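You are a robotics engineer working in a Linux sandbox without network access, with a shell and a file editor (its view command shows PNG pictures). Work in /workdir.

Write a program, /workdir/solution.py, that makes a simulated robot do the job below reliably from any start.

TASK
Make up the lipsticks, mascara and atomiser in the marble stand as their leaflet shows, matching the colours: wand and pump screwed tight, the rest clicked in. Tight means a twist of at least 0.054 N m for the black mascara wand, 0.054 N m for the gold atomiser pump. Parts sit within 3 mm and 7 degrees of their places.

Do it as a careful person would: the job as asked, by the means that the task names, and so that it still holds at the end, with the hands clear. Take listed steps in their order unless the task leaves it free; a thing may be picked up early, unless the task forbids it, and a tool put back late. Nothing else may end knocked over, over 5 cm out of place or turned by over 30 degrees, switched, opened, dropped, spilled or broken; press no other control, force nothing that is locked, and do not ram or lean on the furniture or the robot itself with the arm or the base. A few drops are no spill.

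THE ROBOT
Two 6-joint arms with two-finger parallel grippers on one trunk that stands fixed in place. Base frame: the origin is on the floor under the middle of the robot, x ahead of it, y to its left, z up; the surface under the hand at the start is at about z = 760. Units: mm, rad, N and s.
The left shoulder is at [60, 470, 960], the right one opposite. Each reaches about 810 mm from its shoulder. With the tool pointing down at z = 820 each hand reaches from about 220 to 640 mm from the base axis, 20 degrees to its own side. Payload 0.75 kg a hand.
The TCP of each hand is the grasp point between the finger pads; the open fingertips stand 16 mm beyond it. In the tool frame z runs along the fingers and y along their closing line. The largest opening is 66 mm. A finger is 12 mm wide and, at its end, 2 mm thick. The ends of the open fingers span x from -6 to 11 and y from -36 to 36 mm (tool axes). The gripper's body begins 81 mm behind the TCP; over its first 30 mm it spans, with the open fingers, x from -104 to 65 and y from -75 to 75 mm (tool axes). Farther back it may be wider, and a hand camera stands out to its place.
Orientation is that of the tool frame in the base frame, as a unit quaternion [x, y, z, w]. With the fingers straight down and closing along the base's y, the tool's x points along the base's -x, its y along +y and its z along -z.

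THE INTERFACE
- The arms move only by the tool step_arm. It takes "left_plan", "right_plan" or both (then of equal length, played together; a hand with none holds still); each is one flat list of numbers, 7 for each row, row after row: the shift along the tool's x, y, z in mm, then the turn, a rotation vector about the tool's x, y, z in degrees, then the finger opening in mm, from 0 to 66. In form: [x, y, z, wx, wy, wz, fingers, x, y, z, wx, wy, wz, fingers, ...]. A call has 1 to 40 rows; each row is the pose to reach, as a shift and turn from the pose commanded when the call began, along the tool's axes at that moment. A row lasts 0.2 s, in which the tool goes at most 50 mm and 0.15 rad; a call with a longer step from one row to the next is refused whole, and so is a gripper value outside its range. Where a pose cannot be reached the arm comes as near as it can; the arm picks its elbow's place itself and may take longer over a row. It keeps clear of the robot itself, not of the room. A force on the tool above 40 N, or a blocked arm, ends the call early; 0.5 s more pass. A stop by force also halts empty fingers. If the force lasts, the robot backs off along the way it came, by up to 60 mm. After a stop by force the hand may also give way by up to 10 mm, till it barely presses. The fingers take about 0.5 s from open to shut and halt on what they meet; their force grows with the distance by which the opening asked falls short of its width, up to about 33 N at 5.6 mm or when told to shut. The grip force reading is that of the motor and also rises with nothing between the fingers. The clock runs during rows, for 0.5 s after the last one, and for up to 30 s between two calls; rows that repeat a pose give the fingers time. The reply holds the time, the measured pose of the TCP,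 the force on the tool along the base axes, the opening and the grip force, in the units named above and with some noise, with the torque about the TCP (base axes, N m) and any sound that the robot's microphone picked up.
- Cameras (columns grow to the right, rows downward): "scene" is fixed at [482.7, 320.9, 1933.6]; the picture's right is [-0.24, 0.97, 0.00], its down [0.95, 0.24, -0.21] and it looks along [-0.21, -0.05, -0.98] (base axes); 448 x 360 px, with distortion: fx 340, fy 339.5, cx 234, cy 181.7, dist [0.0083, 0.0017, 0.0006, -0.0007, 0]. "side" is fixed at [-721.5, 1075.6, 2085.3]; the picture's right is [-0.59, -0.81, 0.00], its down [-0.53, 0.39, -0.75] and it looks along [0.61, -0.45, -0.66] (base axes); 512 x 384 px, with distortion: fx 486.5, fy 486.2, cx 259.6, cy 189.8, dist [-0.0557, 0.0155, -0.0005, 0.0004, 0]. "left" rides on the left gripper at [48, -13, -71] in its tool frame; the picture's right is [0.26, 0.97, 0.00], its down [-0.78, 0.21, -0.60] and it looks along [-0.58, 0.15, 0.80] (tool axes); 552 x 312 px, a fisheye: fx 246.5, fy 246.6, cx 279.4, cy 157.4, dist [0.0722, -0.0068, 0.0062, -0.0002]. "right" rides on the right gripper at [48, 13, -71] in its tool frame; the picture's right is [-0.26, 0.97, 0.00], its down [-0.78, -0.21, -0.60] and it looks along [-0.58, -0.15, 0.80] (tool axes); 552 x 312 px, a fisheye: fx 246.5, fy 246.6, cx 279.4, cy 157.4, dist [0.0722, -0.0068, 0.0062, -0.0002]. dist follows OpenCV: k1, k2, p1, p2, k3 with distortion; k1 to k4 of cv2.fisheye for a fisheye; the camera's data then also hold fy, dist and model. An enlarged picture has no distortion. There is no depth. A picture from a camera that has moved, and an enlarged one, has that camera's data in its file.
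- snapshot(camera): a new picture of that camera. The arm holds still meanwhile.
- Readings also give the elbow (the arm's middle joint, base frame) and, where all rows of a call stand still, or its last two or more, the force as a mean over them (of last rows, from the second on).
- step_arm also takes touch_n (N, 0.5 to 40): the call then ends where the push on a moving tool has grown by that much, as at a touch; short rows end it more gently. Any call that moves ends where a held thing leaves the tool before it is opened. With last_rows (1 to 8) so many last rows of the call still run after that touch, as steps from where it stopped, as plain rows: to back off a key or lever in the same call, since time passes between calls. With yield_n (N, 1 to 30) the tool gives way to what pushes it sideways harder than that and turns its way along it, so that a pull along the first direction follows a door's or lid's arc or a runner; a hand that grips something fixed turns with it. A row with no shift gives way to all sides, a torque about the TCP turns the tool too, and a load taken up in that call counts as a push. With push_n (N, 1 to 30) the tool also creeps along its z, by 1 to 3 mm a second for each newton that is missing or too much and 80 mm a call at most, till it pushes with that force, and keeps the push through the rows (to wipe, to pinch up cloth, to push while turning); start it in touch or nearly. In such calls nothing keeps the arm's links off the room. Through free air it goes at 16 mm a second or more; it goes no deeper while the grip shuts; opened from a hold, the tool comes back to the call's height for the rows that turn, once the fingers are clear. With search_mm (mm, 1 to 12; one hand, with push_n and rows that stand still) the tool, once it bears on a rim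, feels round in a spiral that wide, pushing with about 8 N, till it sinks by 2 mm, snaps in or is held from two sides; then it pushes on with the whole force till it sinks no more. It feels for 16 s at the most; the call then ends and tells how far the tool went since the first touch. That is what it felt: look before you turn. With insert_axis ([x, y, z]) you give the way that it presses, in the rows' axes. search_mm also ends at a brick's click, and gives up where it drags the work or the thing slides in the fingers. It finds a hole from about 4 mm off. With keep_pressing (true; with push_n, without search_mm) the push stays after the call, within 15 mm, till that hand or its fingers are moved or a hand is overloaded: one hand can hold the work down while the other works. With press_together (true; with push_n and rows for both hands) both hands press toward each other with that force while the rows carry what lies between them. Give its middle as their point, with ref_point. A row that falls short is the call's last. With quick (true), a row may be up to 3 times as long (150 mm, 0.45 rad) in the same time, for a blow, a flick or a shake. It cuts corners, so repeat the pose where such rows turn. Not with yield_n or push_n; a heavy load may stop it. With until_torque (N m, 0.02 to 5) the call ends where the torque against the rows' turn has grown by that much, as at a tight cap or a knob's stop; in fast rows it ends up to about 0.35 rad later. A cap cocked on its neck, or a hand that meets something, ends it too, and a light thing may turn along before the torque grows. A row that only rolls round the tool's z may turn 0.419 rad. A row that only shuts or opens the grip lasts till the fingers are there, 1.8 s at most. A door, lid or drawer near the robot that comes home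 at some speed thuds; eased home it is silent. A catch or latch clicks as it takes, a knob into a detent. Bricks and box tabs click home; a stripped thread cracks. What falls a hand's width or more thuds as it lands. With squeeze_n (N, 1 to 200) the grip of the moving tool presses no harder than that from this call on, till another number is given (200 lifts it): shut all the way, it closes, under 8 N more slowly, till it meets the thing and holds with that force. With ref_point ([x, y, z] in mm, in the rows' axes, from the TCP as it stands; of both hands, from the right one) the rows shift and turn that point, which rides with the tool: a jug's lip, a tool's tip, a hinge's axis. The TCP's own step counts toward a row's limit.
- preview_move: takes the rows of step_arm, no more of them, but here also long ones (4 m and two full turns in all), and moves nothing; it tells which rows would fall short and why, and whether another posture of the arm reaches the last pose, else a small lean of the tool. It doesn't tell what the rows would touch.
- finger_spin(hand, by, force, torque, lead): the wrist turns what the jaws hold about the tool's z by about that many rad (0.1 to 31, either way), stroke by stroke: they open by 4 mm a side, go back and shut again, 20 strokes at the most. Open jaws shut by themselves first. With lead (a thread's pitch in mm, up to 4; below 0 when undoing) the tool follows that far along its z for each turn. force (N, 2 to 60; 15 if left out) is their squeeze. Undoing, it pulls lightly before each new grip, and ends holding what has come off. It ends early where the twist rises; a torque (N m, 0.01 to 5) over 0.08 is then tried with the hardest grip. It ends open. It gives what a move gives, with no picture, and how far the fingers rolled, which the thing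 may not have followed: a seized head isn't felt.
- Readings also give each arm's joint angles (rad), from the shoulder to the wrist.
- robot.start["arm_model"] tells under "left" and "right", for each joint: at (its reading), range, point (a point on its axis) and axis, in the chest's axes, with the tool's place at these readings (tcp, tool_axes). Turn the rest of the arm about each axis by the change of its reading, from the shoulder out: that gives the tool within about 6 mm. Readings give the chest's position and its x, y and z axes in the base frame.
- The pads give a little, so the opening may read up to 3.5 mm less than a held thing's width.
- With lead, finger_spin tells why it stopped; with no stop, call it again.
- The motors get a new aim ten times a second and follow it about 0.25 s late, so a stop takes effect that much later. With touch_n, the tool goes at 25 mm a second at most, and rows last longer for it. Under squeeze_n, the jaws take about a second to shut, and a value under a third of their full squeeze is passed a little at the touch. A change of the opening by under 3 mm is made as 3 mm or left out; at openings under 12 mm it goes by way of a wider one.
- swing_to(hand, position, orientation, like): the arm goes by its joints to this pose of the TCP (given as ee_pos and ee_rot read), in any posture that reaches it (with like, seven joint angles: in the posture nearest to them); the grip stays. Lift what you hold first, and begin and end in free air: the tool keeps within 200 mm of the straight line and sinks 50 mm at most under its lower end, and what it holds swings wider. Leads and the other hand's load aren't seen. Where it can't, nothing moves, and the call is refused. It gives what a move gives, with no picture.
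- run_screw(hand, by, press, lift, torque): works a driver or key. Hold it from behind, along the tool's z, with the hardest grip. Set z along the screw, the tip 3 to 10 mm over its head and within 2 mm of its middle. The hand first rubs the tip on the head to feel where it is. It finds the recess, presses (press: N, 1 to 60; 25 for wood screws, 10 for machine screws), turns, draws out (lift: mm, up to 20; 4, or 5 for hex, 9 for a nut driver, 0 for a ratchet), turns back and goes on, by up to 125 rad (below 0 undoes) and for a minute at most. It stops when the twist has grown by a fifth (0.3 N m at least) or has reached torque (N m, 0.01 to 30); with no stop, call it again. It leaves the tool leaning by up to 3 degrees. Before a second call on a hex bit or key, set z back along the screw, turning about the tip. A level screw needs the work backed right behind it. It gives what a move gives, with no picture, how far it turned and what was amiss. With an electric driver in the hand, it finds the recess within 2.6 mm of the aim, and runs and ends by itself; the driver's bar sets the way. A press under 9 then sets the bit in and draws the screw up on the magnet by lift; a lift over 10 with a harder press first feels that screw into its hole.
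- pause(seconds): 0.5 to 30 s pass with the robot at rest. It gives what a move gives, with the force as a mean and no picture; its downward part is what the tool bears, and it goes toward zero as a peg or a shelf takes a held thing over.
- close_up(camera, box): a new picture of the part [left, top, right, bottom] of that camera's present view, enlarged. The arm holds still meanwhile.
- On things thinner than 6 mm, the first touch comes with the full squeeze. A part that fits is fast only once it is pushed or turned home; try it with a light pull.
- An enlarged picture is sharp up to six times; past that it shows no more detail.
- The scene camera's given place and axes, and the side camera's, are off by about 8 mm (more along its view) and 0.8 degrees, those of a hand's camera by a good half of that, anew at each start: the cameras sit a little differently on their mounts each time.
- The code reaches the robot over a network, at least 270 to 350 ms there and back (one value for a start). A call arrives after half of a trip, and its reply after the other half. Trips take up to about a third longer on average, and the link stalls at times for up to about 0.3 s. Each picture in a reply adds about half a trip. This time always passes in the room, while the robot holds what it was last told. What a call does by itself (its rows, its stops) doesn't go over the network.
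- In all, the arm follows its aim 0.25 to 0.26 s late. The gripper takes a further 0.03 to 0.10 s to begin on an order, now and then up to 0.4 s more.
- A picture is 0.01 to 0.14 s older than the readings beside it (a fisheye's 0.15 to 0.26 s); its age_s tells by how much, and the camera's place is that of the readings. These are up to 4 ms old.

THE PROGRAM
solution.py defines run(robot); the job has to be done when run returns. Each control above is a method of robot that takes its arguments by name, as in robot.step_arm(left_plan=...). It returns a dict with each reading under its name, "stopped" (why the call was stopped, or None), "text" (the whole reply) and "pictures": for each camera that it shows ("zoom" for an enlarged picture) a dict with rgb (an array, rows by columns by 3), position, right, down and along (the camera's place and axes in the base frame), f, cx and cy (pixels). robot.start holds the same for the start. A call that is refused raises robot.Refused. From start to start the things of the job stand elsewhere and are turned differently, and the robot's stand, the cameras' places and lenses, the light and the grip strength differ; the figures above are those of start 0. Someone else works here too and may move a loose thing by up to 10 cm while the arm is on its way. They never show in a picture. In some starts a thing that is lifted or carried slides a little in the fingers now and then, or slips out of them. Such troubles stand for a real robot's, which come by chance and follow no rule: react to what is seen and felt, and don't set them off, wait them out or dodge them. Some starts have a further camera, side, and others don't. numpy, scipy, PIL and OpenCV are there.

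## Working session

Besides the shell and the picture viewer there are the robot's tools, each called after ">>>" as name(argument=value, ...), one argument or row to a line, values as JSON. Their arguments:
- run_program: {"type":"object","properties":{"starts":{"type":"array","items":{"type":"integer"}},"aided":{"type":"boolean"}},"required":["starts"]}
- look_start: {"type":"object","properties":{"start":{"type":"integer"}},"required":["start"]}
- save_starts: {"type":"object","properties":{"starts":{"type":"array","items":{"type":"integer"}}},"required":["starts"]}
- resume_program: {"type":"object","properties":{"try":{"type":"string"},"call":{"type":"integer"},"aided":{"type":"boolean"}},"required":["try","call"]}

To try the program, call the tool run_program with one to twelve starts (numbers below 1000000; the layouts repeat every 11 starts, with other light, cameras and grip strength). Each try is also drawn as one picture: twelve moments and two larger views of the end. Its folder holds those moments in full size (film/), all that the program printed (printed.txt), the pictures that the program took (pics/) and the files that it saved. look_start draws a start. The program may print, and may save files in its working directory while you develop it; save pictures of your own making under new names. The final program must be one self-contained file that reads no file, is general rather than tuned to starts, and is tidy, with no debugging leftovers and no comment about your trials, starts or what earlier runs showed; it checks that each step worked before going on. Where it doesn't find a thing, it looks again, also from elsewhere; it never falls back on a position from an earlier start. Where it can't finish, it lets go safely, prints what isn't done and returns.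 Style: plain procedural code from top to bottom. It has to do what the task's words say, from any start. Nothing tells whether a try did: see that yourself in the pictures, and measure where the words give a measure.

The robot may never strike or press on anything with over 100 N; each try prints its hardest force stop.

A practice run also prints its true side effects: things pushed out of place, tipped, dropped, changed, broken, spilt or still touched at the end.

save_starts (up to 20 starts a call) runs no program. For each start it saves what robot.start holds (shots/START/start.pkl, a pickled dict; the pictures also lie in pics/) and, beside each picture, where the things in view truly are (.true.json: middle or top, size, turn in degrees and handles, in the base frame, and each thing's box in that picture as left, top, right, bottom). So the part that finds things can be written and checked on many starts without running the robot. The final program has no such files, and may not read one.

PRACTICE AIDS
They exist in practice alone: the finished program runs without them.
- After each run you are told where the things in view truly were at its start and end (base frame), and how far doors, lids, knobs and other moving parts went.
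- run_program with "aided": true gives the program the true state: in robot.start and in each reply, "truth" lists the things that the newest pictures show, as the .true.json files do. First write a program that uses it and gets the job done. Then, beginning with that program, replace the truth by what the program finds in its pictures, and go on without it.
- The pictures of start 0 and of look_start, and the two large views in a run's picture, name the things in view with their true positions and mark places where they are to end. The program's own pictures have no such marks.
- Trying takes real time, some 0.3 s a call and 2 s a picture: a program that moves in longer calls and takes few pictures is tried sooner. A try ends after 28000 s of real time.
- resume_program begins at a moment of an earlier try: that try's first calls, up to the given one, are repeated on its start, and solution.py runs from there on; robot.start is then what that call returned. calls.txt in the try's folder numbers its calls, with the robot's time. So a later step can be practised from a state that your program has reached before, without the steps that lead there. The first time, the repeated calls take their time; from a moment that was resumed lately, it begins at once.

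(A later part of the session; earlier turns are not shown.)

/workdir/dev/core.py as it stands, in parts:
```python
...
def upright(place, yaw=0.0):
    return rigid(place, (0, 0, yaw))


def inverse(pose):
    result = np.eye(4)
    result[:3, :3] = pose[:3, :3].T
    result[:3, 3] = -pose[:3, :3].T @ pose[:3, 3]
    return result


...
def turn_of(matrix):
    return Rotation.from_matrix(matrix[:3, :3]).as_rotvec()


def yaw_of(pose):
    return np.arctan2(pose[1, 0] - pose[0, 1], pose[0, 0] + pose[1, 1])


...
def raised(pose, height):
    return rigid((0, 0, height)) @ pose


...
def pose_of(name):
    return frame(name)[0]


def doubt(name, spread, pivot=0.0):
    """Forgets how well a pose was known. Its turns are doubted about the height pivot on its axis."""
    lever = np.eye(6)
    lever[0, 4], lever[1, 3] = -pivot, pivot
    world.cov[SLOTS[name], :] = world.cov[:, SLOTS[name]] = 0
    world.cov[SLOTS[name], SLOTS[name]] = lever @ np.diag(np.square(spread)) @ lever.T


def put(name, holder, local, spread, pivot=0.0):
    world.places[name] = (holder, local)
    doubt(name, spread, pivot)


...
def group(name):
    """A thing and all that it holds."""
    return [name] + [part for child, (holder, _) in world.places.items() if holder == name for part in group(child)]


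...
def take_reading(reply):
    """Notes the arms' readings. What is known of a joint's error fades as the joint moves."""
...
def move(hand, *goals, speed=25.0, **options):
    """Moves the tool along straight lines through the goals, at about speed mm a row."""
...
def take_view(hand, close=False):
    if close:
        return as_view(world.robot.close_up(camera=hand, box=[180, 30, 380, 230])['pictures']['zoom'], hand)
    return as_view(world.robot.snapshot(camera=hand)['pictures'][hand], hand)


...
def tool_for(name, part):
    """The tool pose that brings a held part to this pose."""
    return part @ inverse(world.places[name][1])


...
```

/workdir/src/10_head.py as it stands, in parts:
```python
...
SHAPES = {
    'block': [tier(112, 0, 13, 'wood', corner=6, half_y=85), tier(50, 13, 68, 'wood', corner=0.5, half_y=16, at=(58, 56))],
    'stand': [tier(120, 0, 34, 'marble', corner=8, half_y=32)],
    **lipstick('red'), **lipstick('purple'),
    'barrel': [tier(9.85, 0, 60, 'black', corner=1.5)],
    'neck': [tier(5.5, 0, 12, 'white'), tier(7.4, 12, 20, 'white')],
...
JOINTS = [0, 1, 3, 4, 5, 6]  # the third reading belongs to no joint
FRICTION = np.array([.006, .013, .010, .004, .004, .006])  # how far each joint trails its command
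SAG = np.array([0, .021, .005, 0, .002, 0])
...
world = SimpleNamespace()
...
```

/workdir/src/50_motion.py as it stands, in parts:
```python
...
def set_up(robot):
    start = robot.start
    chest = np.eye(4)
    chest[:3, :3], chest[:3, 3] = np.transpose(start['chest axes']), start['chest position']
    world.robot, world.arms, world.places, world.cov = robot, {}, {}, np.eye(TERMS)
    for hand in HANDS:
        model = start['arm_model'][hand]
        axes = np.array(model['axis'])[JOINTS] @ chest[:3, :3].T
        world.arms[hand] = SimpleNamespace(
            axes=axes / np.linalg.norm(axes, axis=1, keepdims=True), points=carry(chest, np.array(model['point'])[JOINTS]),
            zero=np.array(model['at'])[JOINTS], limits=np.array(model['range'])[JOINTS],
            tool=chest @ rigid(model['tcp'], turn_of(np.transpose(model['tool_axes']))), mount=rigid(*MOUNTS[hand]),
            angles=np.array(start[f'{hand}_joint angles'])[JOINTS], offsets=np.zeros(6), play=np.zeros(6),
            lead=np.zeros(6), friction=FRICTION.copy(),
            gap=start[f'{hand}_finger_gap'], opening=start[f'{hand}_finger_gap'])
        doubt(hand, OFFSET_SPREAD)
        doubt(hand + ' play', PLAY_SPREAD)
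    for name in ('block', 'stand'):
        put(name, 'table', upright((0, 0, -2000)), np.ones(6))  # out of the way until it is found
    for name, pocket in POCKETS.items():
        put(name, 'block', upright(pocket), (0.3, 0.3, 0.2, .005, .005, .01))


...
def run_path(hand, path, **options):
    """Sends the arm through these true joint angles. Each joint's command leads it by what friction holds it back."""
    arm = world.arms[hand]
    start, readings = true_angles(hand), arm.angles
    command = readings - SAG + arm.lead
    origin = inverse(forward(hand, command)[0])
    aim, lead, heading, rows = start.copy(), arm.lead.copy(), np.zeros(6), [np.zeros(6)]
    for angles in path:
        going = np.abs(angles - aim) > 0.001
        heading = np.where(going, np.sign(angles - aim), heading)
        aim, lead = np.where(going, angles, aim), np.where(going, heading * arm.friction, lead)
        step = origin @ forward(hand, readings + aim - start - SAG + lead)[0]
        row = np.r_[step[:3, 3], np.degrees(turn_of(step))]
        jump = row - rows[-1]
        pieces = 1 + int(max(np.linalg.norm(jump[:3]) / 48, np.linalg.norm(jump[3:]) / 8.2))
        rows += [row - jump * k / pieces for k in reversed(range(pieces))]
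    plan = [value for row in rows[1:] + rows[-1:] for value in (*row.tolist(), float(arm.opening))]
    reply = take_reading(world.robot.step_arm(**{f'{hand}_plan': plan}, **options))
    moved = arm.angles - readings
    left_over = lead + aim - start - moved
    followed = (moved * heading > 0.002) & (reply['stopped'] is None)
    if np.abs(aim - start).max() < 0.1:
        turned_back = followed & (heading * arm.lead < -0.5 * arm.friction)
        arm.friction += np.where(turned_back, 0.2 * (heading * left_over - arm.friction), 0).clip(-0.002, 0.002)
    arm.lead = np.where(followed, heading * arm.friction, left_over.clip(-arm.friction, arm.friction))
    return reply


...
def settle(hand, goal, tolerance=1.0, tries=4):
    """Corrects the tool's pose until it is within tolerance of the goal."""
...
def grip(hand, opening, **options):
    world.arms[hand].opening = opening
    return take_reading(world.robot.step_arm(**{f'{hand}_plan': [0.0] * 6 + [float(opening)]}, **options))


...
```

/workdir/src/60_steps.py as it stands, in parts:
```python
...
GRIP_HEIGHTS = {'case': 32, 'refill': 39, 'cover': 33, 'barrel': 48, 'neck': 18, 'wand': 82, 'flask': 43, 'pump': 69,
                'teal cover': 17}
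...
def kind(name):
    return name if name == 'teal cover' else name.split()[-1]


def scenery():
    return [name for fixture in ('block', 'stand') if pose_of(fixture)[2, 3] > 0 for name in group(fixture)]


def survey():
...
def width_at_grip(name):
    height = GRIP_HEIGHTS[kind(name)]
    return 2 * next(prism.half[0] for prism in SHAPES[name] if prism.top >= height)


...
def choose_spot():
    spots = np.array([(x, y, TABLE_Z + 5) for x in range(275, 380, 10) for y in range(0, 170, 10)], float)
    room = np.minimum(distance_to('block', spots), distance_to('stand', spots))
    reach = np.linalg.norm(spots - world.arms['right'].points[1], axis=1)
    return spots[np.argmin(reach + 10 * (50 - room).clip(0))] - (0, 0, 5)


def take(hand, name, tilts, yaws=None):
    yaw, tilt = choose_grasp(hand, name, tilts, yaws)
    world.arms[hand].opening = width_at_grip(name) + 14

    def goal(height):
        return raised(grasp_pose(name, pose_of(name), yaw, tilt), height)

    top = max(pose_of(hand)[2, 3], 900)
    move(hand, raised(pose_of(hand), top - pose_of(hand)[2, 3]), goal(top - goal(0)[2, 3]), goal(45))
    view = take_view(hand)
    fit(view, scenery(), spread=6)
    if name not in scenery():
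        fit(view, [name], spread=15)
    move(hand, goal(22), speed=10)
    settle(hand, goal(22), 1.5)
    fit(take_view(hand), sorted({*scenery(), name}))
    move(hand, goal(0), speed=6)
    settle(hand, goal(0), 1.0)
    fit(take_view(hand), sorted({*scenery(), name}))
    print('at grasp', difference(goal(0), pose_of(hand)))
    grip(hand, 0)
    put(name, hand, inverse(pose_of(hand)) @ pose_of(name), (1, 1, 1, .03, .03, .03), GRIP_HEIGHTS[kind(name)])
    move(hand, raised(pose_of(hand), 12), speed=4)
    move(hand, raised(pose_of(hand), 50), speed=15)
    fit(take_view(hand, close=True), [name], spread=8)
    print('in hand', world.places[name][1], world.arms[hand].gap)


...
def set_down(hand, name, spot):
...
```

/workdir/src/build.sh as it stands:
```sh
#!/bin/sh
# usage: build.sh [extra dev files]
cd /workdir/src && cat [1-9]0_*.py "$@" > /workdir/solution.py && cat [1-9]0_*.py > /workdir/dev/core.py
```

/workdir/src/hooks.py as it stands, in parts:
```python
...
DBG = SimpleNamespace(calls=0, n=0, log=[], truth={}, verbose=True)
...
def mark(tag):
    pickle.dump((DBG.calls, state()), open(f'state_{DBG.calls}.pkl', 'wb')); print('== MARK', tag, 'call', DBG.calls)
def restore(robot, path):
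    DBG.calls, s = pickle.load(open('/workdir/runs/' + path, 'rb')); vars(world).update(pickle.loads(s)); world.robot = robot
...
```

```bash
cd /workdir/runs; cat 012_start0/printed.txt
```

```text
4 1.5 [0 0 0 0 0 0] [-0.14  0.2  -0.02] [-6.0, 1.8, 0.6] [-0.03, 0.13, 0.03]
4 3.0 [0 2 0 0 0 0] [-0.26  0.41 -0.23] [-5.1, 2.0, 0.8] [-0.01, 0.08, 0.03]
4 4.5 [ 0  2 -2  0  0  0] [-0.39  0.52 -0.13] [-5.0, 1.4, 1.5] [-0.01, 0.07, 0.06]
4 6.0 [-2  7 -9  0 14  0] [-0.4  -1.01 -0.7 ] [-8.9, 3.1, 0.2] [-0.01, -0.1, 0.09]
4 7.5 [ -2   7 -11   0  14   0] [-0.5  -0.73 -0.57] [-7.2, 2.8, 0.4] [-0.03, -0.07, 0.05]
4 9.0 [ -2   9 -11   0  14  -1] [-0.58 -0.53 -0.81] [-3.9, 1.0, 0.0] [0.03, 0.05, 0.07]
4 10.5 [ -2   9 -11   0  14  -1] [-0.69 -0.49 -0.75] [-3.8, 0.5, 0.3] [0.03, 0.05, 0.06]
4 9.0 [ -2   9 -12   0  14  -1] [-0.78 -0.44 -0.77] [-3.7, 0.9, 0.8] [0.04, 0.03, 0.05]
4 7.5 [ -2   9 -12   0  14  -1] [-0.87 -0.41 -0.87] [-2.9, 1.0, 0.3] [0.07, 0.03, 0.04]
4 6.0 [ -2   9 -12   0  14  -1] [-0.94 -0.37 -0.99] [-3.5, 0.5, 0.7] [0.05, 0.04, 0.03]
4 4.5 [ -2   9 -12   2  14  -1] [-1.01 -0.27 -1.05] [-8.3, 2.8, 0.8] [0.0, -0.06, 0.03]
4 3.0 [ -2  11 -12   0   5  -1] [-1.45  2.   -1.42] [2.1, 0.0, 0.4] [-0.07, 0.02, 0.05]
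4 1.5 [ -2  11 -12   0   5  -1] [-1.51  1.84 -1.4 ] [-0.5, 0.2, 0.1] [-0.06, 0.01, 0.03]
4 0.0 [ -2  11 -12   0   5  -1] [-1.58  1.76 -1.46] [-0.8, -0.7, -0.3] [-0.03, -0.02, 0.02]
4 -1.5 [ -2  11 -12   0   5  -1] [-1.63  1.69 -1.53] [0.0, 1.4, 1.0] [-0.04, -0.01, 0.03]
4 -3.0 [ -2  11 -12   0   7  -1] [-1.66  1.43 -1.53] [-7.4, 2.8, -0.1] [-0.06, -0.06, 0.01]
4 -4.5 [ -4  11 -12   0  -2  -1] [-1.85  3.24 -1.84] [4.5, -1.7, 0.5] [0.1, 0.05, 0.01]
4 -6.0 [ -4  11 -12   0  -2  -1] [-1.85  3.07 -2.07] [0.1, -0.3, 0.5] [0.01, -0.1, 0.06]
4 -4.5 [ -4  11 -12   0  -2  -1] [-1.86  2.74 -2.17] [0.5, -1.3, 1.0] [0.04, 0.02, 0.07]
4 -3.0 [ -4  11 -11   0  -2  -1] [-1.89  2.6  -2.52] [4.4, -1.9, 1.1] [0.11, 0.06, 0.02]
4 -1.5 [-4 11 -9  0 -4 -1] [-1.88  2.35 -2.83] [5.7, -1.9, 0.3] [0.06, 0.09, 0.0]
4 -0.0 [-4 11 -9  0 -4 -1] [-1.88  2.12 -2.94] [4.1, -0.8, 0.0] [0.05, 0.05, 0.03]
3 1.5 [0 0 2 0 0 0] [-0.01 -0.2  -0.16] [3.8, -2.1, -0.5] [0.06, 0.07, -0.01]
3 3.0 [0 0 2 2 2 0] [ 0.18 -0.52 -0.16] [1.0, -0.9, -0.5] [0.0, -0.06, 0.02]
3 4.5 [0 0 2 2 2 0] [ 0.15 -0.68 -0.15] [-1.4, 0.9, 0.6] [0.01, -0.08, -0.03]
3 6.0 [0 0 2 2 2 0] [ 0.14 -0.68 -0.11] [-1.1, 0.1, 0.0] [0.01, -0.11, 0.03]
3 7.5 [0 0 2 2 2 0] [ 0.12 -0.69 -0.08] [-1.1, -0.2, -0.1] [0.01, -0.12, 0.03]
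3 9.0 [0 0 2 2 2 0] [ 0.16 -0.72 -0.15] [0.8, 0.0, 0.5] [0.08, 0.05, -0.02]
3 10.5 [ 0  0  2 11 -1  0] [ 1.89  0.45 -0.28] [4.1, -3.0, -0.4] [0.1, 0.07, 0.05]
3 9.0 [ 0  0  2 11  0  0] [ 1.9  -0.17 -0.39] [-0.7, 0.4, -0.2] [-0.02, -0.1, 0.04]
3 7.5 [ 0  0  2 11  0 -2] [ 1.86 -0.21 -0.39] [0.4, 0.3, -0.4] [-0.05, -0.11, 0.04]
3 6.0 [ 0  0  2 11  0 -2] [ 1.8  -0.25 -0.41] [-0.6, -0.2, 0.1] [-0.01, -0.08, 0.05]
3 4.5 [ 0  0  2  7  9 -2] [ 1.29 -2.39 -0.34] [-5.8, 3.1, 0.7] [-0.06, -0.05, 0.01]
3 3.0 [ 0  0  2  7  9 -2] [ 1.18 -2.05 -0.17] [-5.9, 1.7, -0.3] [-0.05, 0.06, 0.0]
3 1.5 [ 0  0  0  7  7 -2] [ 1.04 -1.27 -0.01] [-0.4, 0.4, -0.2] [-0.02, 0.11, -0.01]
3 0.0 [ 0  0  0  7  6 -2] [ 0.96 -1.14 -0.11] [-0.3, 0.5, 0.4] [0.0, 0.09, 0.02]
3 -1.5 [-2  0  0  7  6 -2] [ 0.82 -1.2  -0.22] [0.6, -0.1, 1.1] [0.02, 0.09, 0.06]
3 -3.0 [-2  0  0 -1  6 -2] [-1.05 -1.34 -0.22] [-5.3, 2.1, -0.7] [-0.04, -0.07, -0.02]
3 -4.5 [-2  1  0 -1  7 -2] [-1.04 -1.62 -0.24] [-3.3, 1.6, 0.1] [-0.09, -0.07, -0.01]
3 -6.0 [-2  1 -2 -1  9 -2] [-1.12 -1.47  0.07] [-3.8, 2.0, 0.1] [-0.02, -0.06, 0.0]
3 -4.5 [-2  1 -2 -1  9 -2] [-1.18 -1.31  0.11] [-3.7, 1.6, -0.2] [-0.07, -0.02, -0.04]
3 -3.0 [-2  1 -2 -1  9 -2] [-1.23 -1.18  0.17] [-3.3, 1.6, -0.2] [-0.01, -0.1, -0.03]
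3 -1.5 [-2  1 -2 -1  9  0] [-1.26 -1.16  0.19] [0.9, 0.4, -0.6] [-0.06, 0.03, -0.04]
3 -0.0 [-2  1 -3  0 11  0] [-0.95 -1.42  0.28] [-5.3, 2.4, 0.8] [0.0, -0.12, 0.01]
0 1.5 [0 0 0 0 0 0] [0.01 0.15 0.03] [-4.4, 2.5, -0.1] [0.0, -0.06, -0.04]
0 3.0 [0 0 0 0 0 0] [0.08 0.26 0.04] [-3.2, 2.3, 0.9] [0.05, -0.09, -0.03]
0 4.5 [0 0 0 0 0 0] [0.19 0.35 0.02] [-2.5, 1.9, -0.8] [-0.01, -0.03, -0.07]
0 6.0 [ 0  0 -2  0  0  0] [0.52 0.36 0.09] [-3.8, 1.1, -0.3] [0.0, -0.11, 0.06]
0 7.5 [ 2  2 -2  0  0 -2] [ 0.78  0.5  -0.12] [-3.5, 1.7, -0.2] [-0.02, -0.08, 0.03]
0 9.0 [ 2  2 -2  0  0 -2] [ 1.28  0.49 -0.01] [1.7, 0.1, 0.4] [0.05, 0.01, 0.06]
0 10.5 [ 4  2 -2  2  2 -2] [2.16 0.35 0.02] [-5.4, 2.9, 0.5] [0.01, -0.11, -0.01]
0 12.0 [ 9  2 -2  0 -5 -2] [ 4.54  2.12 -0.19] [5.4, -1.2, 0.8] [-0.05, 0.12, 0.0]
0 13.5 [ 9  2  0  0 -5 -2] [ 4.9   1.9  -0.43] [3.4, -1.8, -0.1] [0.03, -0.07, 0.05]
0 12.0 [11  2  0  0 -5 -2] [ 5.12  1.71 -0.51] [2.4, -1.7, 0.3] [0.0, -0.06, 0.05]
0 10.5 [11  2  0  2 -4 -2] [ 5.42  1.21 -0.55] [-1.0, 1.3, -0.2] [0.03, -0.09, -0.01]
0 9.0 [11  2  0  2 -4 -2] [ 5.45  1.22 -0.51] [-0.3, 0.4, -0.2] [0.01, -0.09, 0.0]
0 7.5 [11  2  0  2 -4 -2] [ 5.41  1.22 -0.51] [-0.9, -0.7, -0.3] [0.06, -0.08, 0.02]
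0 6.0 [11  2  0  2 -4 -2] [ 5.35  1.22 -0.47] [-1.3, 0.9, -0.7] [0.03, -0.07, 0.04]
0 4.5 [ 9  2  0  2 -4 -4] [ 5.2   1.15 -0.51] [1.6, -1.6, -1.0] [0.07, 0.02, 0.07]
0 3.0 [ 9  2  0  2 -4 -4] [ 5.07  1.12 -0.53] [-1.7, 0.8, -0.5] [-0.01, -0.11, 0.08]
0 1.5 [ 6  2  0  4 -2 -6] [ 3.69  0.64 -0.47] [-0.7, 0.3, -1.0] [0.01, -0.08, -0.02]
0 0.0 [ 4  2  0  4 -2 -6] [ 2.41  0.5  -0.42] [0.3, -0.2, -0.2] [0.04, -0.09, 0.0]
0 -1.5 [ 4  2  0  4  0 -6] [ 2.13  0.37 -0.39] [-2.9, 1.2, -0.3] [-0.04, -0.09, 0.06]
0 -3.0 [ 2  2  1  2 -9 -6] [ 1.51  1.51 -0.9 ] [4.6, -2.5, 0.5] [-0.04, 0.09, -0.05]
0 -4.5 [ 2  2  1  2 -9 -6] [ 1.35  1.23 -1.09] [3.8, -3.4, 0.6] [-0.01, 0.1, 0.0]
0 -6.0 [-1  2  3  2 -9 -6] [-0.12  0.89 -1.32] [3.4, -3.5, 0.1] [0.0, 0.04, 0.01]
0 -4.5 [-1  0  3  2 -9 -6] [-0.31  0.65 -1.11] [2.7, -1.8, -0.1] [-0.04, 0.03, -0.06]
0 -3.0 [-1  0  3  2 -9 -6] [-0.38  0.54 -1.37] [2.9, -1.4, 0.5] [-0.05, 0.05, -0.07]
0 -1.5 [-1  0  5  2 -9 -6] [-0.41  0.4  -1.56] [3.6, -1.4, -0.3] [-0.03, 0.07, -0.05]
0 -0.0 [-1  0  5  2 -9 -4] [-0.42  0.24 -1.55] [4.8, -1.6, -0.8] [-0.01, 0.11, -0.1]
```

```bash
cd /workdir/src; cat > x2.py <<'EOF'
def experiment(robot):
    restore(robot, '009_start0/state_65.pkl'); name = 'red case'; arm = world.arms['left']; DBG.verbose = False
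    global fit
    fit = _fit
    arm.friction = FRICTION * [1, 1, .7, .7, .7, .7]
    def rel(): return (inverse(pose_of('stand')) @ pose_of(name))[:3, 3] - [-90, 0, 34]
    def look():
        doubt('stand', (1, 1, .1, .001, .001, .01)); doubt(name, (.5, .3, .5, .02, .01, .01), 32); fit(take_view('left', True), ['stand', name], spread=4)
        return rel(), np.degrees(turn_of(inverse(pose_of('stand') @ upright((0, 0, 0), np.pi / 2)) @ pose_of(name)))
    def seat(x, y, h): return tool_for(name, pose_of('stand') @ upright((-90 + x, y, 34 + h), np.pi / 2))
    for x, y, push in ((2, 0, 8), (0, 2, 8), (-2, -2, 8), (-3, 1, 8), (1, -3, 8), (2, 2, 4), (-2, 1, 4), (0, -2, 15)):
        move('left', seat(x, y, 25), speed=6); move('left', seat(x, y, 3), speed=5); print('OFFSET', x, y, push, *look())
        r = move('left', raised(pose_of('left'), -8), speed=3); print('  down', *look(), r['left_ft_force']); t = r['clock']
        if rel()[2] > -2:
            r = take_reading(robot.step_arm(left_plan=[0, 0, 0, 0, 0, 0, 0] * 3, push_n=push, search_mm=5)); arm.lead = SAG.clip(0, arm.friction)
            print('  search', *look(), r['left_ft_force'], round(r['clock'] - t, 1), DBG.truth['marble stand']['centre'], DBG.truth['marble stand']['yaw'])
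EOF
./build.sh hooks.py x2.py
```

```text
(no output)
```

>>> resume_program(
  try="009_start0",
  call=65,
  aided=true,
)

```text
start 0: the program ran to its end; ended at 214 s after 50 calls; force stops 0; side effects: ts red case is still touched; picture: runs/013_start0/film.png
truly, at the start (base frame, mm): marble stand middle [481.0, 190.0, 777.0], turned -119.0 degrees; red lipstick case middle [383.0, -138.0, 784.0], turned -71.0 degrees; purple lipstick case middle [455.0, 9.0, 784.0], turned -71.0 degrees; black mascara barrel middle [474.0, -46.0, 795.0], turned -71.0 degrees; teal atomiser flask middle [456.0, -174.0, 796.0], turned -71.0 degrees; red lipstick refill middle [419.0, -64.0, 795.0], turned -71.0 degrees; purple lipstick refill middle [364.0, -83.0, 795.0], turned -71.0 degrees; red lipstick cover middle [345.0, -28.0, 786.0], turned -71.0 degrees; purple lipstick cover middle [400.0, -9.0, 786.0], turned -71.0 degrees; white mascara neck middle [401.0, -193.0, 775.0], turned -71.0 degrees; black mascara wand middle [492.0, -100.0, 825.0], turned -71.0 degrees; gold atomiser pump middle [511.0, -155.0, 820.0], turned -71.0 degrees; teal atomiser cover middle [438.0, -119.0, 776.0], turned -71.0 degrees; refill block middle [430.0, -91.0, 794.0], turned -71.0 degrees
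truly, at the end (base frame, mm): marble stand middle [481.0, 190.0, 777.0], turned -119.0 degrees; red lipstick case middle [525.0, 270.0, 797.0], turned -29.0 degrees; purple lipstick case middle [455.0, 9.0, 784.0], turned -71.0 degrees; black mascara barrel middle [474.0, -46.0, 795.0], turned -71.0 degrees; teal atomiser flask middle [456.0, -174.0, 796.0], turned -71.0 degrees; red lipstick refill middle [419.0, -64.0, 795.0], turned -71.0 degrees; purple lipstick refill middle [364.0, -83.0, 795.0], turned -71.0 degrees; red lipstick cover middle [345.0, -28.0, 786.0], turned -71.0 degrees; purple lipstick cover middle [400.0, -9.0, 786.0], turned -71.0 degrees; white mascara neck middle [401.0, -193.0, 775.0], turned -71.0 degrees; black mascara wand middle [492.0, -100.0, 825.0], turned -71.0 degrees; gold atomiser pump middle [511.0, -155.0, 820.0], turned -71.0 degrees; teal atomiser cover middle [438.0, -119.0, 776.0], turned -71.0 degrees; lipstick cap middle [738.0, 206.0, 806.0], turned 174.0 degrees; refill block middle [430.0, -91.0, 794.0], turned -71.0 degrees; lipstick cap middle [737.0, 181.0, 816.0], turned 172.0 degrees
.23 -1.85  1.98] [ 0.24 -0.16 -0.07]
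  down [ 0.41 -2.14 -0.53] [ 0.38 -0.25  0.01] [1.9, 1.1, 12.5]
   #93 step_arm TEXT stopped in row 3 (left hand): it sank and bears again, or is held from two sides; the commanded pose is now the measured one | ["left joints allow a turn about the tool's z of: [2.967, -3.142]", 'the left tool went since the first touch: [2.2, -0.7, -10.1]', 'stopped in row 3 (left hand): it sank and bears again, or is held from two sides; the commanded pose is now the measured one']
  search [  0.37  -0.26 -10.22] [-0.19  0.55 -0.27] [8.9, -4.1, -1.3] 7.8 [481.0, 190.0, 777.0] -119.0
OFFSET 2 2 4 [2.94 3.13 3.13] [ 0.52 -0.75 -0.36]
  down [ 3.    3.65 -0.06] [ 0.55 -0.83 -0.4 ] [2.3, 0.1, 9.6]
   #100 step_arm TEXT stopped in row 3 (left hand): it sank and bears again, or is held from two sides; the commanded pose is now the measured one | ["left joints allow a turn about the tool's z of: [2.967, -2.967]", 'the left tool went since the first touch: [-3.5, 3.6, -15.0]', 'stopped in row 3 (left hand): it sank and bears again, or is held from two sides; the commanded pose is now the measured one']
  search [ -0.58   0.72 -15.05] [ 3.42 -3.15  1.47] [1.5, -1.1, 1.2] 17.9 [481.0, 190.0, 777.0] -119.0
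OFFSET -2 1 4 [-2.23  2.23  3.68] [-0.4  -0.53 -0.01]
  down [-2.3   2.77 -0.2 ] [-0.32 -0.62 -0.04] [3.4, -1.2, 10.8]
   #107 step_arm TEXT stopped in row 3 (left hand): it sank and bears again, or is held from two sides; the commanded pose is now the measured one | ["left joints allow a turn about the tool's z of: [2.967, -3.142]", 'the left tool went since the first touch: [-4.3, -1.3, -16.1]', 'stopped in row 3 (left hand): it sank and bears again, or is held from two sides; the commanded pose is now the measured one']
  search [  0.71  -0.39 -16.18] [ 0.   -0.22  0.13] [1.2, -0.7, -0.8] 10.6 [481.0, 190.0, 777.0] -119.0
OFFSET 0 -2 15 [-0.34 -2.56  1.55] [-0.32  0.01 -0.3 ]
  down [-0.42 -2.1  -0.25] [-0.35 -0.07 -0.27] [-7.1, 2.6, 9.3]
   #114 step_arm TEXT stopped in row 3 (left hand): it sank and bears again, or is held from two sides; the commanded pose is now the measured one | ["left joints allow a turn about the tool's z of: [2.967, -3.142]", 'the left tool went since the first touch: [2.7, -0.9, -15.9]', 'stopped in row 3 (left hand): it sank and bears again, or is held from two sides; the commanded pose is now the measured one']
  search [ -1.06   2.5  -16.32] [-0.04 -1.99 -0.33] [0.7, -0.3, 1.0] 8.5 [481.0, 190.0, 777.0] -119.0
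```

```bash
cd /workdir/runs; sed -E 's/\| \[.*(the left tool went[^]]*\]).*/| \1/' 013_start0/printed.txt | cut -c1-260
```

```text
OFFSET 2 0 8 [1.72 0.73 4.92] [-0.34  0.04 -0.14]
  down [ 0.82  1.08 -2.56] [-0.35  0.02 -0.1 ] [1.1, -0.1, 2.1]
OFFSET 0 2 8 [-1.02  3.79  4.02] [ 0.15 -0.24 -0.04]
  down [-1.14  4.33 -0.07] [ 0.07 -0.46 -0.08] [-0.5, 0.5, 7.8]
   #76 step_arm TEXT stopped in row 3 (left hand): it sank and bears again, or is held from two sides; the commanded pose is now the measured one | the left tool went since the first touch: [-5.7, 0.8, -15.8]
  search [  0.49  -0.03 -15.87] [ 0.71 -1.58  0.3 ] [1.1, 0.5, 1.4] 11.8 [481.0, 190.0, 777.0] -119.0
OFFSET -2 -2 8 [-1.88 -0.97  3.33] [-0.44 -0.62 -0.06]
  down [-0.87 -0.08 -3.01] [-0.69 -0.93 -0.1 ] [0.9, -1.7, 3.4]
OFFSET -3 1 8 [-1.9   1.6   2.27] [-0.15  0.14 -0.15]
  down [-0.99  1.8  -2.09] [-0.34  0.18 -0.16] [0.5, -0.3, 5.8]
OFFSET 1 -3 8 [ 0.23 -1.85  1.98] [ 0.24 -0.16 -0.07]
  down [ 0.41 -2.14 -0.53] [ 0.38 -0.25  0.01] [1.9, 1.1, 12.5]
   #93 step_arm TEXT stopped in row 3 (left hand): it sank and bears again, or is held from two sides; the commanded pose is now the measured one | the left tool went since the first touch: [2.2, -0.7, -10.1]
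  search [  0.37  -0.26 -10.22] [-0.19  0.55 -0.27] [8.9, -4.1, -1.3] 7.8 [481.0, 190.0, 777.0] -119.0
OFFSET 2 2 4 [2.94 3.13 3.13] [ 0.52 -0.75 -0.36]
  down [ 3.    3.65 -0.06] [ 0.55 -0.83 -0.4 ] [2.3, 0.1, 9.6]
   #100 step_arm TEXT stopped in row 3 (left hand): it sank and bears again, or is held from two sides; the commanded pose is now the measured one | the left tool went since the first touch: [-3.5, 3.6, -15.0]
  search [ -0.58   0.72 -15.05] [ 3.42 -3.15  1.47] [1.5, -1.1, 1.2] 17.9 [481.0, 190.0, 777.0] -119.0
OFFSET -2 1 4 [-2.23  2.23  3.68] [-0.4  -0.53 -0.01]
  down [-2.3   2.77 -0.2 ] [-0.32 -0.62 -0.04] [3.4, -1.2, 10.8]
   #107 step_arm TEXT stopped in row 3 (left hand): it sank and bears again, or is held from two sides; the commanded pose is now the measured one | the left tool went since the first touch: [-4.3, -1.3, -16.1]
  search [  0.71  -0.39 -16.18] [ 0.   -0.22  0.13] [1.2, -0.7, -0.8] 10.6 [481.0, 190.0, 777.0] -119.0
OFFSET 0 -2 15 [-0.34 -2.56  1.55] [-0.32  0.01 -0.3 ]
  down [-0.42 -2.1  -0.25] [-0.35 -0.07 -0.27] [-7.1, 2.6, 9.3]
   #114 step_arm TEXT stopped in row 3 (left hand): it sank and bears again, or is held from two sides; the commanded pose is now the measured one | the left tool went since the first touch: [2.7, -0.9, -15.9]
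  search [ -1.06   2.5  -16.32] [-0.04 -1.99 -0.33] [0.7, -0.3, 1.0] 8.5 [481.0, 190.0, 777.0] -119.0
```

```bash
cd /workdir/src; python3 - <<'EOF'
s=open('50_motion.py').read()
old=s[s.index("    if np.abs(aim - start).max() < 0.1:"):s.index("    arm.lead = np.where(followed")]
s=s.replace(old,"")
s=s.replace("arm.friction","FRICTION").replace("lead=np.zeros(6), friction=FRICTION.copy(),","lead=np.zeros(6),")
s=s.replace("going = np.abs(angles - aim) > 0.001","going = np.abs(angles - aim) > 0.002")
s=s.replace("""    followed = (moved * heading > 0.002) & (reply['stopped'] is None)
    arm.lead = np.where(followed, heading * FRICTION, left_over.clip(-FRICTION, FRICTION))
""","""    arm.lead = np.where(moved * heading > 0.002, heading * FRICTION, left_over.clip(-FRICTION, FRICTION))
    if reply['stopped']:
        arm.lead = np.zeros(6)
""")
open('50_motion.py','w').write(s)
s=open('10_head.py').read()
s=s.replace("[.006, .013, .010, .004, .004, .006]","[.004, .012, .006, .002, .002, .004]")
open('10_head.py','w').write(s)
s=open('60_steps.py').read()
s=s.replace("settle(hand, goal(22), 1.5)","settle(hand, goal(22), 2.5)").replace("settle(hand, goal(0), 1.0)","settle(hand, goal(0), 1.6)")
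s+='''SEATS = {'red case': ('stand', -90, 12, 34), 'purple case': ('stand', -30, 12, 34), 'barrel': ('stand', 30, 12, 34),
         'flask': ('stand', 90, 12, 34), 'red refill': ('red case', 0, 12, 38), 'purple refill': ('purple case', 0, 12, 38),
         'red cover': ('red refill', 0, 26, 60), 'purple cover': ('purple refill', 0, 26, 60), 'neck': ('barrel', 0, 48, 60)}


def press(hand, force, **options):
    arm = world.arms[hand]
    axis = -pose_of(hand)[2, :3]
    reply = take_reading(world.robot.step_arm(**{f'{hand}_plan': [0, 0, 0, 0, 0, 0, arm.opening] * options.pop('rows', 3)}, push_n=force, **options))
    arm.lead = np.zeros(6)
    return reply


def insert(name):
    holder, x, seat, entry = SEATS[name]
    hand = 'left'
    tool = pose_of(hand)
    heading = np.arctan2(-tool[1, 0], -tool[0, 0]) - yaw_of(pose_of(name))
    facing = yaw_of(pose_of('stand')) + np.pi / 2 * np.sign(-np.sin(yaw_of(pose_of('stand'))))
    yaw = facing - heading - yaw_of(pose_of(holder))
    if not SHAPES[name][0].round:
        yaw = np.round(yaw / (np.pi / 2)) * np.pi / 2

    def over(height):
        return tool_for(name, pose_of(holder) @ upright((x, 0, height), yaw))

    def where():
        return inverse(pose_of(holder) @ upright((x, 0, 0), yaw)) @ pose_of(name)

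    def check(tag):
        doubt(name, (0.5, 0.3, 0.5, .02, .01, .01), GRIP_HEIGHTS[kind(name)])
        fit(take_view(hand, True), [*(n for n in group('stand')), name], spread=4)
        print(tag, where()[:3, 3], np.degrees(turn_of(where())), [(t['centre'], t['foot_top_z'], t['tilt']) for n, t in DBG.truth.items() if all(w in n for w in name.split())][:1])

    top = max(pose_of(part)[2, 3] + SHAPES[part][-1].top for part in scenery() if part not in ('wand', 'pump')) + 25
    move(hand, raised(tool, max(0, top - pose_of(name)[2, 3])), raised(over(0), top - pose_of(holder)[2, 3]), over(entry + 22))
    fit(take_view(hand), [*scenery(), name], spread=4)
    move(hand, over(entry + 4), speed=5)
    settle(hand, over(entry + 4), 2.0)
    check('hover')
    mark('hover ' + name)
    reply = press(hand, 10, search_mm=5)
    check('searched')
    if holder != 'stand':
        reply = press(hand, 28, rows=20)
        print(reply['left_ft_force'], reply.get('left_mean force'))
        check('pressed')
    else:
        move(hand, raised(pose_of(hand), seat - 1 - where()[2, 3]), speed=3)
        check('lowered')
    local = inverse(pose_of(holder)) @ pose_of(name)
    grip(hand, width_at_grip(name) + 14)
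    put(name, holder, upright((x, 0, local[2, 3]), yaw_of(local)), (0.4, 0.4, 2, .01, .01, .02))
    move(hand, raised(pose_of(hand), 50), speed=10)
    fit(take_view(hand), scenery(), spread=4)
    print('seated', name, where()[:3, 3])
    move(hand, raised(pose_of(hand), 40))


'''
open('60_steps.py','w').write(s)
EOF
cat > x1.py <<'EOF'
def experiment(robot):
    DBG.verbose = False
    set_up(robot); survey(); mark('surveyed')
    spot = choose_spot(); print('spot', spot)
    for name in SEATS:
        take('right', name, (0, 10, 20, 30))
        set_down('right', name, spot)
        take('left', name, (0,))
        insert(name); mark('done ' + name)
EOF
./build.sh hooks.py x1.py; cd ..; python3 -c "import solution"
```

```text
(no output)
```

>>> run_program(
  starts=[0,1,2],
  aided=true,
)

```text
start 0: the program crashed; ended at 120 s after 66 calls; force stops 0; side effects: none; picture: runs/014_start0/film.png
truly, at the start (base frame, mm): marble stand middle [481.0, 190.0, 777.0], turned -119.0 degrees; red lipstick case middle [383.0, -138.0, 784.0], turned -71.0 degrees; purple lipstick case middle [455.0, 9.0, 784.0], turned -71.0 degrees; black mascara barrel middle [474.0, -46.0, 795.0], turned -71.0 degrees; teal atomiser flask middle [456.0, -174.0, 796.0], turned -71.0 degrees; red lipstick refill middle [419.0, -64.0, 795.0], turned -71.0 degrees; purple lipstick refill middle [364.0, -83.0, 795.0], turned -71.0 degrees; red lipstick cover middle [345.0, -28.0, 786.0], turned -71.0 degrees; purple lipstick cover middle [400.0, -9.0, 786.0], turned -71.0 degrees; white mascara neck middle [401.0, -193.0, 775.0], turned -71.0 degrees; black mascara wand middle [492.0, -100.0, 825.0], turned -71.0 degrees; gold atomiser pump middle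 [511.0, -155.0, 820.0], turned -71.0 degrees; teal atomiser cover middle [438.0, -119.0, 776.0], turned -71.0 degrees; refill block middle [430.0, -91.0, 794.0], turned -71.0 degrees
truly, at the end (base frame, mm): marble stand middle [481.0, 190.0, 777.0], turned -119.0 degrees; red lipstick case middle [524.0, 269.0, 791.0], turned -28.0 degrees; purple lipstick case middle [455.0, 9.0, 784.0], turned -71.0 degrees; black mascara barrel middle [474.0, -46.0, 795.0], turned -71.0 degrees; teal atomiser flask middle [456.0, -174.0, 796.0], turned -71.0 degrees; red lipstick refill middle [419.0, -64.0, 795.0], turned -71.0 degrees; purple lipstick refill middle [364.0, -83.0, 795.0], turned -71.0 degrees; red lipstick cover middle [345.0, -28.0, 786.0], turned -71.0 degrees; purple lipstick cover middle [400.0, -10.0, 786.0], turned -71.0 degrees; white mascara neck middle [401.0, -193.0, 775.0], turned -71.0 degrees; black mascara wand middle [492.0, -101.0, 825.0], turned -71.0 degrees; gold atomiser pump middle [511.0, -155.0, 820.0], turned -71.0 degrees; teal atomiser cover middle [437.0, -119.0, 776.0], turned -71.0 degrees; refill block middle [430.0, -91.0, 794.0], turned -71.0 degrees; lipstick cap middle [738.0, 206.0, 806.0], turned 174.0 degrees; lipstick cap middle [737.0, 181.0, 816.0], turned 172.0 degrees
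 left [ 9.93 22.65  0.    0.  ]
  fit 14 #43 left z1.0 stand(13) all 0.70 own 0.98 moved [0.98 0.21 0.16] [ 0.09 -0.06 -0.14]
  fit 15 #43 left z1.0 red case(1) all 0.70 own 0.70 moved [ 0.36 -0.13 -0.16] [ 0.01 -0.01  0.24]
  fit 16 #45 left z1.0 wand(14) all 0.69 own 0.00 moved [-0.01 -0.1  -0.33] [-0.01  0.03 -0.04]
  fit 17 #50 left z1.0 wand(14) all 0.70 own 0.00 moved [-1.15  0.09 -1.38] [-0.05  0.24  0.03]
at grasp [-0.42 -0.19  0.26 -0.    0.    0.01]
  fit 18 #54 left z1.6 red case(1) all 0.61 own 0.61 moved [2.39 0.71 0.3 ] [-0.14 -1.24 -0.32]
in hand [[-1.    0.01  0.02  2.07]
 [ 0.01  1.    0.01  0.29]
 [-0.02  0.01 -1.   40.69]
 [ 0.    0.    0.    1.  ]] 22.8
  fit 19 #56 left z1.0 red case(14) all 0.79 own 0.48 moved [ 0.01 -0.   -0.06] [ 0.02  0.02 -0.05]
  fit 20 #58 left z1.6 red case(2) all 0.70 own 0.66 moved [-0.02 -0.02 -0.06] [ 0.01  0.08 -0.02]
hover [-0.48 -1.22 36.17] [-0.01  0.03 -0.2 ] [([523.0, 268.0, 815.0], [796.0, 834.0], 1)]
== MARK hover red case call 58
  fit 21 #60 left z1.6 red case(2) all 0.69 own 0.86 moved [-0.13  0.23  0.06] [0.38 0.16 0.03]
searched [ 0.47 -0.25 18.16] [0.02 1.07 0.65] [([524.0, 269.0, 797.0], [778.0, 817.0], 2)]
  fit 22 #62 left z1.6 red case(2) all 0.69 own 0.80 moved [-0.12  0.09  0.14] [-0.    0.09  0.08]
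lowered [ 0.64  0.01 18.22] [0.02 1.32 1.01] [([524.0, 269.0, 797.0], [778.0, 817.0], 2)]
  fit 23 #65 left z1.0 red case(14) all 0.87 own 0.94 moved [-0.18 -1.3  -5.79] [ 0.05 -0.15 -0.14]
seated red case [-0.17 -0.17 11.85]
== MARK done red case call 66
grasp purple case right [7.27 4.7  1.57 0.35]
Traceback (most recent call last):
  File "solution.py", line 940, in run
    try: experiment(Proxy(robot))
         ~~~~~~~~~~^^^^^^^^^^^^^^
  File "solution.py", line 947, in experiment
    take('right', name, (0, 10, 20, 30))
    ~~~~^^^^^^^^^^^^^^^^^^^^^^^^^^^^^^^^
  File "solution.py", line 790, in take
    move(hand, raised(pose_of(hand), top - pose_of(hand)[2, 3]), goal(top - goal(0)[2, 3]), goal(45))
    ~~~~^^^^^^^^^^^^^^^^^^^^^^^^^^^^^^^^^^^^^^^^^^^^^^^^^^^^^^^^^^^^^^^^^^^^^^^^^^^^^^^^^^^^^^^^^^^^^
  File "solution.py", line 671, in move
    raise Trouble(f'the {hand} hand cannot reach {goal[:3, 3].round()}')
<run_path>.Trouble: the right hand cannot reach [457.   9. 958.]

start 1: the program crashed; ended at 200 s after 112 calls; force stops 0; side effects: none; picture: runs/014_start1/film.png
truly, at the start (base frame, mm): marble stand middle [422.0, 166.0, 777.0], turned -68.0 degrees; red lipstick case middle [354.0, -137.0, 784.0], turned -82.0 degrees; purple lipstick case middle [452.0, -6.0, 784.0], turned -82.0 degrees; black mascara barrel middle [460.0, -63.0, 795.0], turned -82.0 degrees; teal atomiser flask middle [419.0, -186.0, 796.0], turned -82.0 degrees; red lipstick refill middle [403.0, -71.0, 795.0], turned -82.0 degrees; purple lipstick refill middle [345.0, -79.0, 795.0], turned -82.0 degrees; red lipstick cover middle [337.0, -22.0, 786.0], turned -82.0 degrees; purple lipstick cover middle [395.0, -14.0, 786.0], turned -82.0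 degrees; white mascara neck middle [362.0, -194.0, 775.0], turned -82.0 degrees; black mascara wand middle [468.0, -120.0, 825.0], turned -82.0 degrees; gold atomiser pump middle [477.0, -178.0, 820.0], turned -82.0 degrees; teal atomiser cover middle [411.0, -129.0, 776.0], turned -82.0 degrees; refill block middle [409.0, -100.0, 794.0], turned -82.0 degrees
truly, at the end (base frame, mm): marble stand middle [422.0, 166.0, 777.0], turned -68.0 degrees; red lipstick case middle [389.0, 250.0, 791.0], turned 23.0 degrees; purple lipstick case middle [411.0, 194.0, 791.0], turned 22.0 degrees; black mascara barrel middle [460.0, -63.0, 795.0], turned -82.0 degrees; teal atomiser flask middle [419.0, -186.0, 796.0], turned -82.0 degrees; red lipstick refill middle [403.0, -71.0, 795.0], turned -82.0 degrees; purple lipstick refill middle [345.0, -79.0, 795.0], turned -82.0 degrees; red lipstick cover middle [337.0, -22.0, 786.0], turned -82.0 degrees; purple lipstick cover middle [395.0, -14.0, 786.0], turned -82.0 degrees; white mascara neck middle [362.0, -194.0, 775.0], turned -82.0 degrees; black mascara wand middle [468.0, -120.0, 825.0], turned -82.0 degrees; gold atomiser pump middle [477.0, -178.0, 820.0], turned -82.0 degrees; teal atomiser cover middle [411.0, -129.0, 776.0], turned -82.0 degrees; refill block middle [409.0, -100.0, 794.0], turned -82.0 degrees; eye pencil middle [719.0, 82.0, 835.0], turned -89.0 degrees; slim lipstick cap middle [736.0, 157.0, 828.0], turned 170.0 degrees
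.47 -0.01 -0.    0.  ]
  fit 35 #100 left z1.6 purple case(1) all 0.63 own 0.63 moved [1.19 1.03 0.04] [ 0.25 -0.88 -0.5 ]
in hand [[-1.   -0.    0.02 -0.23]
 [-0.    1.    0.    0.12]
 [-0.02  0.   -1.   39.5 ]
 [ 0.    0.    0.    1.  ]] 22.9
  fit 36 #102 left z1.0 purple case(14) all 0.86 own 0.67 moved [-0.02 -0.04 -0.03] [-0.07  0.02 -0.04]
  fit 37 #104 left z1.6 purple case(3) all 0.70 own 0.61 moved [ 0.03  0.32 -0.05] [ 0.4   0.14 -0.04]
hover [ 1.11 -1.41 37.68] [ 0.04  0.06 -0.05] [([412.0, 193.0, 817.0], [798.0, 836.0], 1)]
== MARK hover purple case call 104
   #105 step_arm TEXT stopped in row 3 (left hand): it sank and bears again, or is held from two sides; the commanded pose is now the measured one | ["left joints allow a turn about the tool's z of: [4.014, -1.92]", 'the left tool went since the first touch: [-3.1, 2.4, -15.8]', 'stopped in row 3 (left hand): it sank and bears again, or is held from two sides; the commanded pose is now the measured one']
  fit 38 #106 left z1.6 purple case(3) all 0.66 own 0.74 moved [-0.01  0.26  0.26] [ 0.33 -0.2   0.07]
searched [ 0.    0.49 18.88] [-0.46 -1.1   0.17] [([410.0, 195.0, 797.0], [778.0, 817.0], 1)]
  fit 39 #108 left z1.6 purple case(3) all 0.70 own 0.84 moved [-0.2   0.13  0.22] [0.2  0.1  0.12]
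lowered [ 0.2  0.4 18.7] [-0.37 -1.12  0.27] [([410.0, 194.0, 797.0], [778.0, 817.0], 1)]
  fit 40 #111 left z1.0 purple case(14) all 0.91 own 0.93 moved [-0.28 -0.08 -6.57] [-0.14 -0.27  0.1 ]
seated purple case [-0.3   0.08 12.66]
== MARK done purple case call 112
grasp barrel right [8.61 4.97 3.14 0.  ]
Traceback (most recent call last):
  File "solution.py", line 940, in run
    try: experiment(Proxy(robot))
         ~~~~~~~~~~^^^^^^^^^^^^^^
  File "solution.py", line 947, in experiment
    take('right', name, (0, 10, 20, 30))
    ~~~~^^^^^^^^^^^^^^^^^^^^^^^^^^^^^^^^
  File "solution.py", line 790, in take
    move(hand, raised(pose_of(hand), top - pose_of(hand)[2, 3]), goal(top - goal(0)[2, 3]), goal(45))
    ~~~~^^^^^^^^^^^^^^^^^^^^^^^^^^^^^^^^^^^^^^^^^^^^^^^^^^^^^^^^^^^^^^^^^^^^^^^^^^^^^^^^^^^^^^^^^^^^^
  File "solution.py", line 671, in move
    raise Trouble(f'the {hand} hand cannot reach {goal[:3, 3].round()}')
<run_path>.Trouble: the right hand cannot reach [465. -64. 954.]

start 2: the program crashed; ended at 0 s after 1 calls; force stops 0; side effects: none; picture: runs/014_start2/film.png
truly, at the start (base frame, mm): marble stand middle [462.0, 220.0, 777.0], turned -71.0 degrees; red lipstick case middle [368.0, -98.0, 784.0], turned -101.0 degrees; purple lipstick case middle [504.0, -7.0, 784.0], turned -101.0 degrees; black mascara barrel middle [493.0, -64.0, 795.0], turned -101.0 degrees; teal atomiser flask middle [413.0, -166.0, 796.0], turned -101.0 degrees; red lipstick refill middle [436.0, -53.0, 795.0], turned -101.0 degrees; purple lipstick refill middle [379.0, -41.0, 795.0], turned -101.0 degrees; red lipstick cover middle [390.0, 16.0, 786.0], turned -101.0 degrees; purple lipstick cover middle [447.0, 4.0, 786.0], turned -101.0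 degrees; white mascara neck middle [357.0, -155.0, 775.0], turned -101.0 degrees; black mascara wand middle [482.0, -121.0, 825.0], turned -101.0 degrees; gold atomiser pump middle [470.0, -178.0, 820.0], turned -101.0 degrees; teal atomiser cover middle [425.0, -110.0, 776.0], turned -101.0 degrees; refill block middle [432.0, -81.0, 794.0], turned -101.0 degrees; eye pencil middle [719.0, 82.0, 835.0], turned -89.0 degrees
truly, at the end (base frame, mm): marble stand middle [462.0, 220.0, 777.0], turned -71.0 degrees; red lipstick case middle [368.0, -98.0, 784.0], turned -101.0 degrees; purple lipstick case middle [504.0, -7.0, 784.0], turned -101.0 degrees; black mascara barrel middle [493.0, -64.0, 795.0], turned -101.0 degrees; teal atomiser flask middle [413.0, -166.0, 796.0], turned -101.0 degrees; red lipstick refill middle [436.0, -53.0, 795.0], turned -101.0 degrees; purple lipstick refill middle [379.0, -41.0, 795.0], turned -101.0 degrees; red lipstick cover middle [390.0, 16.0, 786.0], turned -101.0 degrees; purple lipstick cover middle [447.0, 4.0, 786.0], turned -101.0 degrees; white mascara neck middle [357.0, -155.0, 775.0], turned -101.0 degrees; black mascara wand middle [482.0, -121.0, 825.0], turned -101.0 degrees; gold atomiser pump middle [470.0, -178.0, 820.0], turned -101.0 degrees; teal atomiser cover middle [425.0, -110.0, 776.0], turned -101.0 degrees; refill block middle [432.0, -81.0, 794.0], turned -101.0 degrees; eye pencil middle [719.0, 82.0, 835.0], turned -89.0 degrees
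Traceback (most recent call last):
  File "solution.py", line 940, in run
    try: experiment(Proxy(robot))
         ~~~~~~~~~~^^^^^^^^^^^^^^
  File "solution.py", line 944, in experiment
    set_up(robot); survey(); mark('surveyed')
                   ~~~~~~^^
  File "solution.py", line 729, in survey
    move(hand, pointing(LOOKOUTS[hand][0]), speed=30)
    ~~~~^^^^^^^^^^^^^^^^^^^^^^^^^^^^^^^^^^^^^^^^^^^^^
  File "solution.py", line 682, in move
    reply = run_path(hand, path[first:first + 30], **options)
  File "solution.py", line 932, in run_path
    q0 = true_angles(hand); r = _run_path(hand, path, **options)
                                ~~~~~~~~~^^^^^^^^^^^^^^^^^^^^^^^
  File "solution.py", line 656, in run_path
    reply = take_reading(world.robot.step_arm(**{f'{hand}_plan': plan}, **options))
                         ~~~~~~~~~~~~~~~~~~~~^^^^^^^^^^^^^^^^^^^^^^^^^^^^^^^^^^^^^
  File "solution.py", line 902, in g
    r = f(**kw); DBG.calls += 1
Refused: 66.1 is not a number from 0 to 66
```

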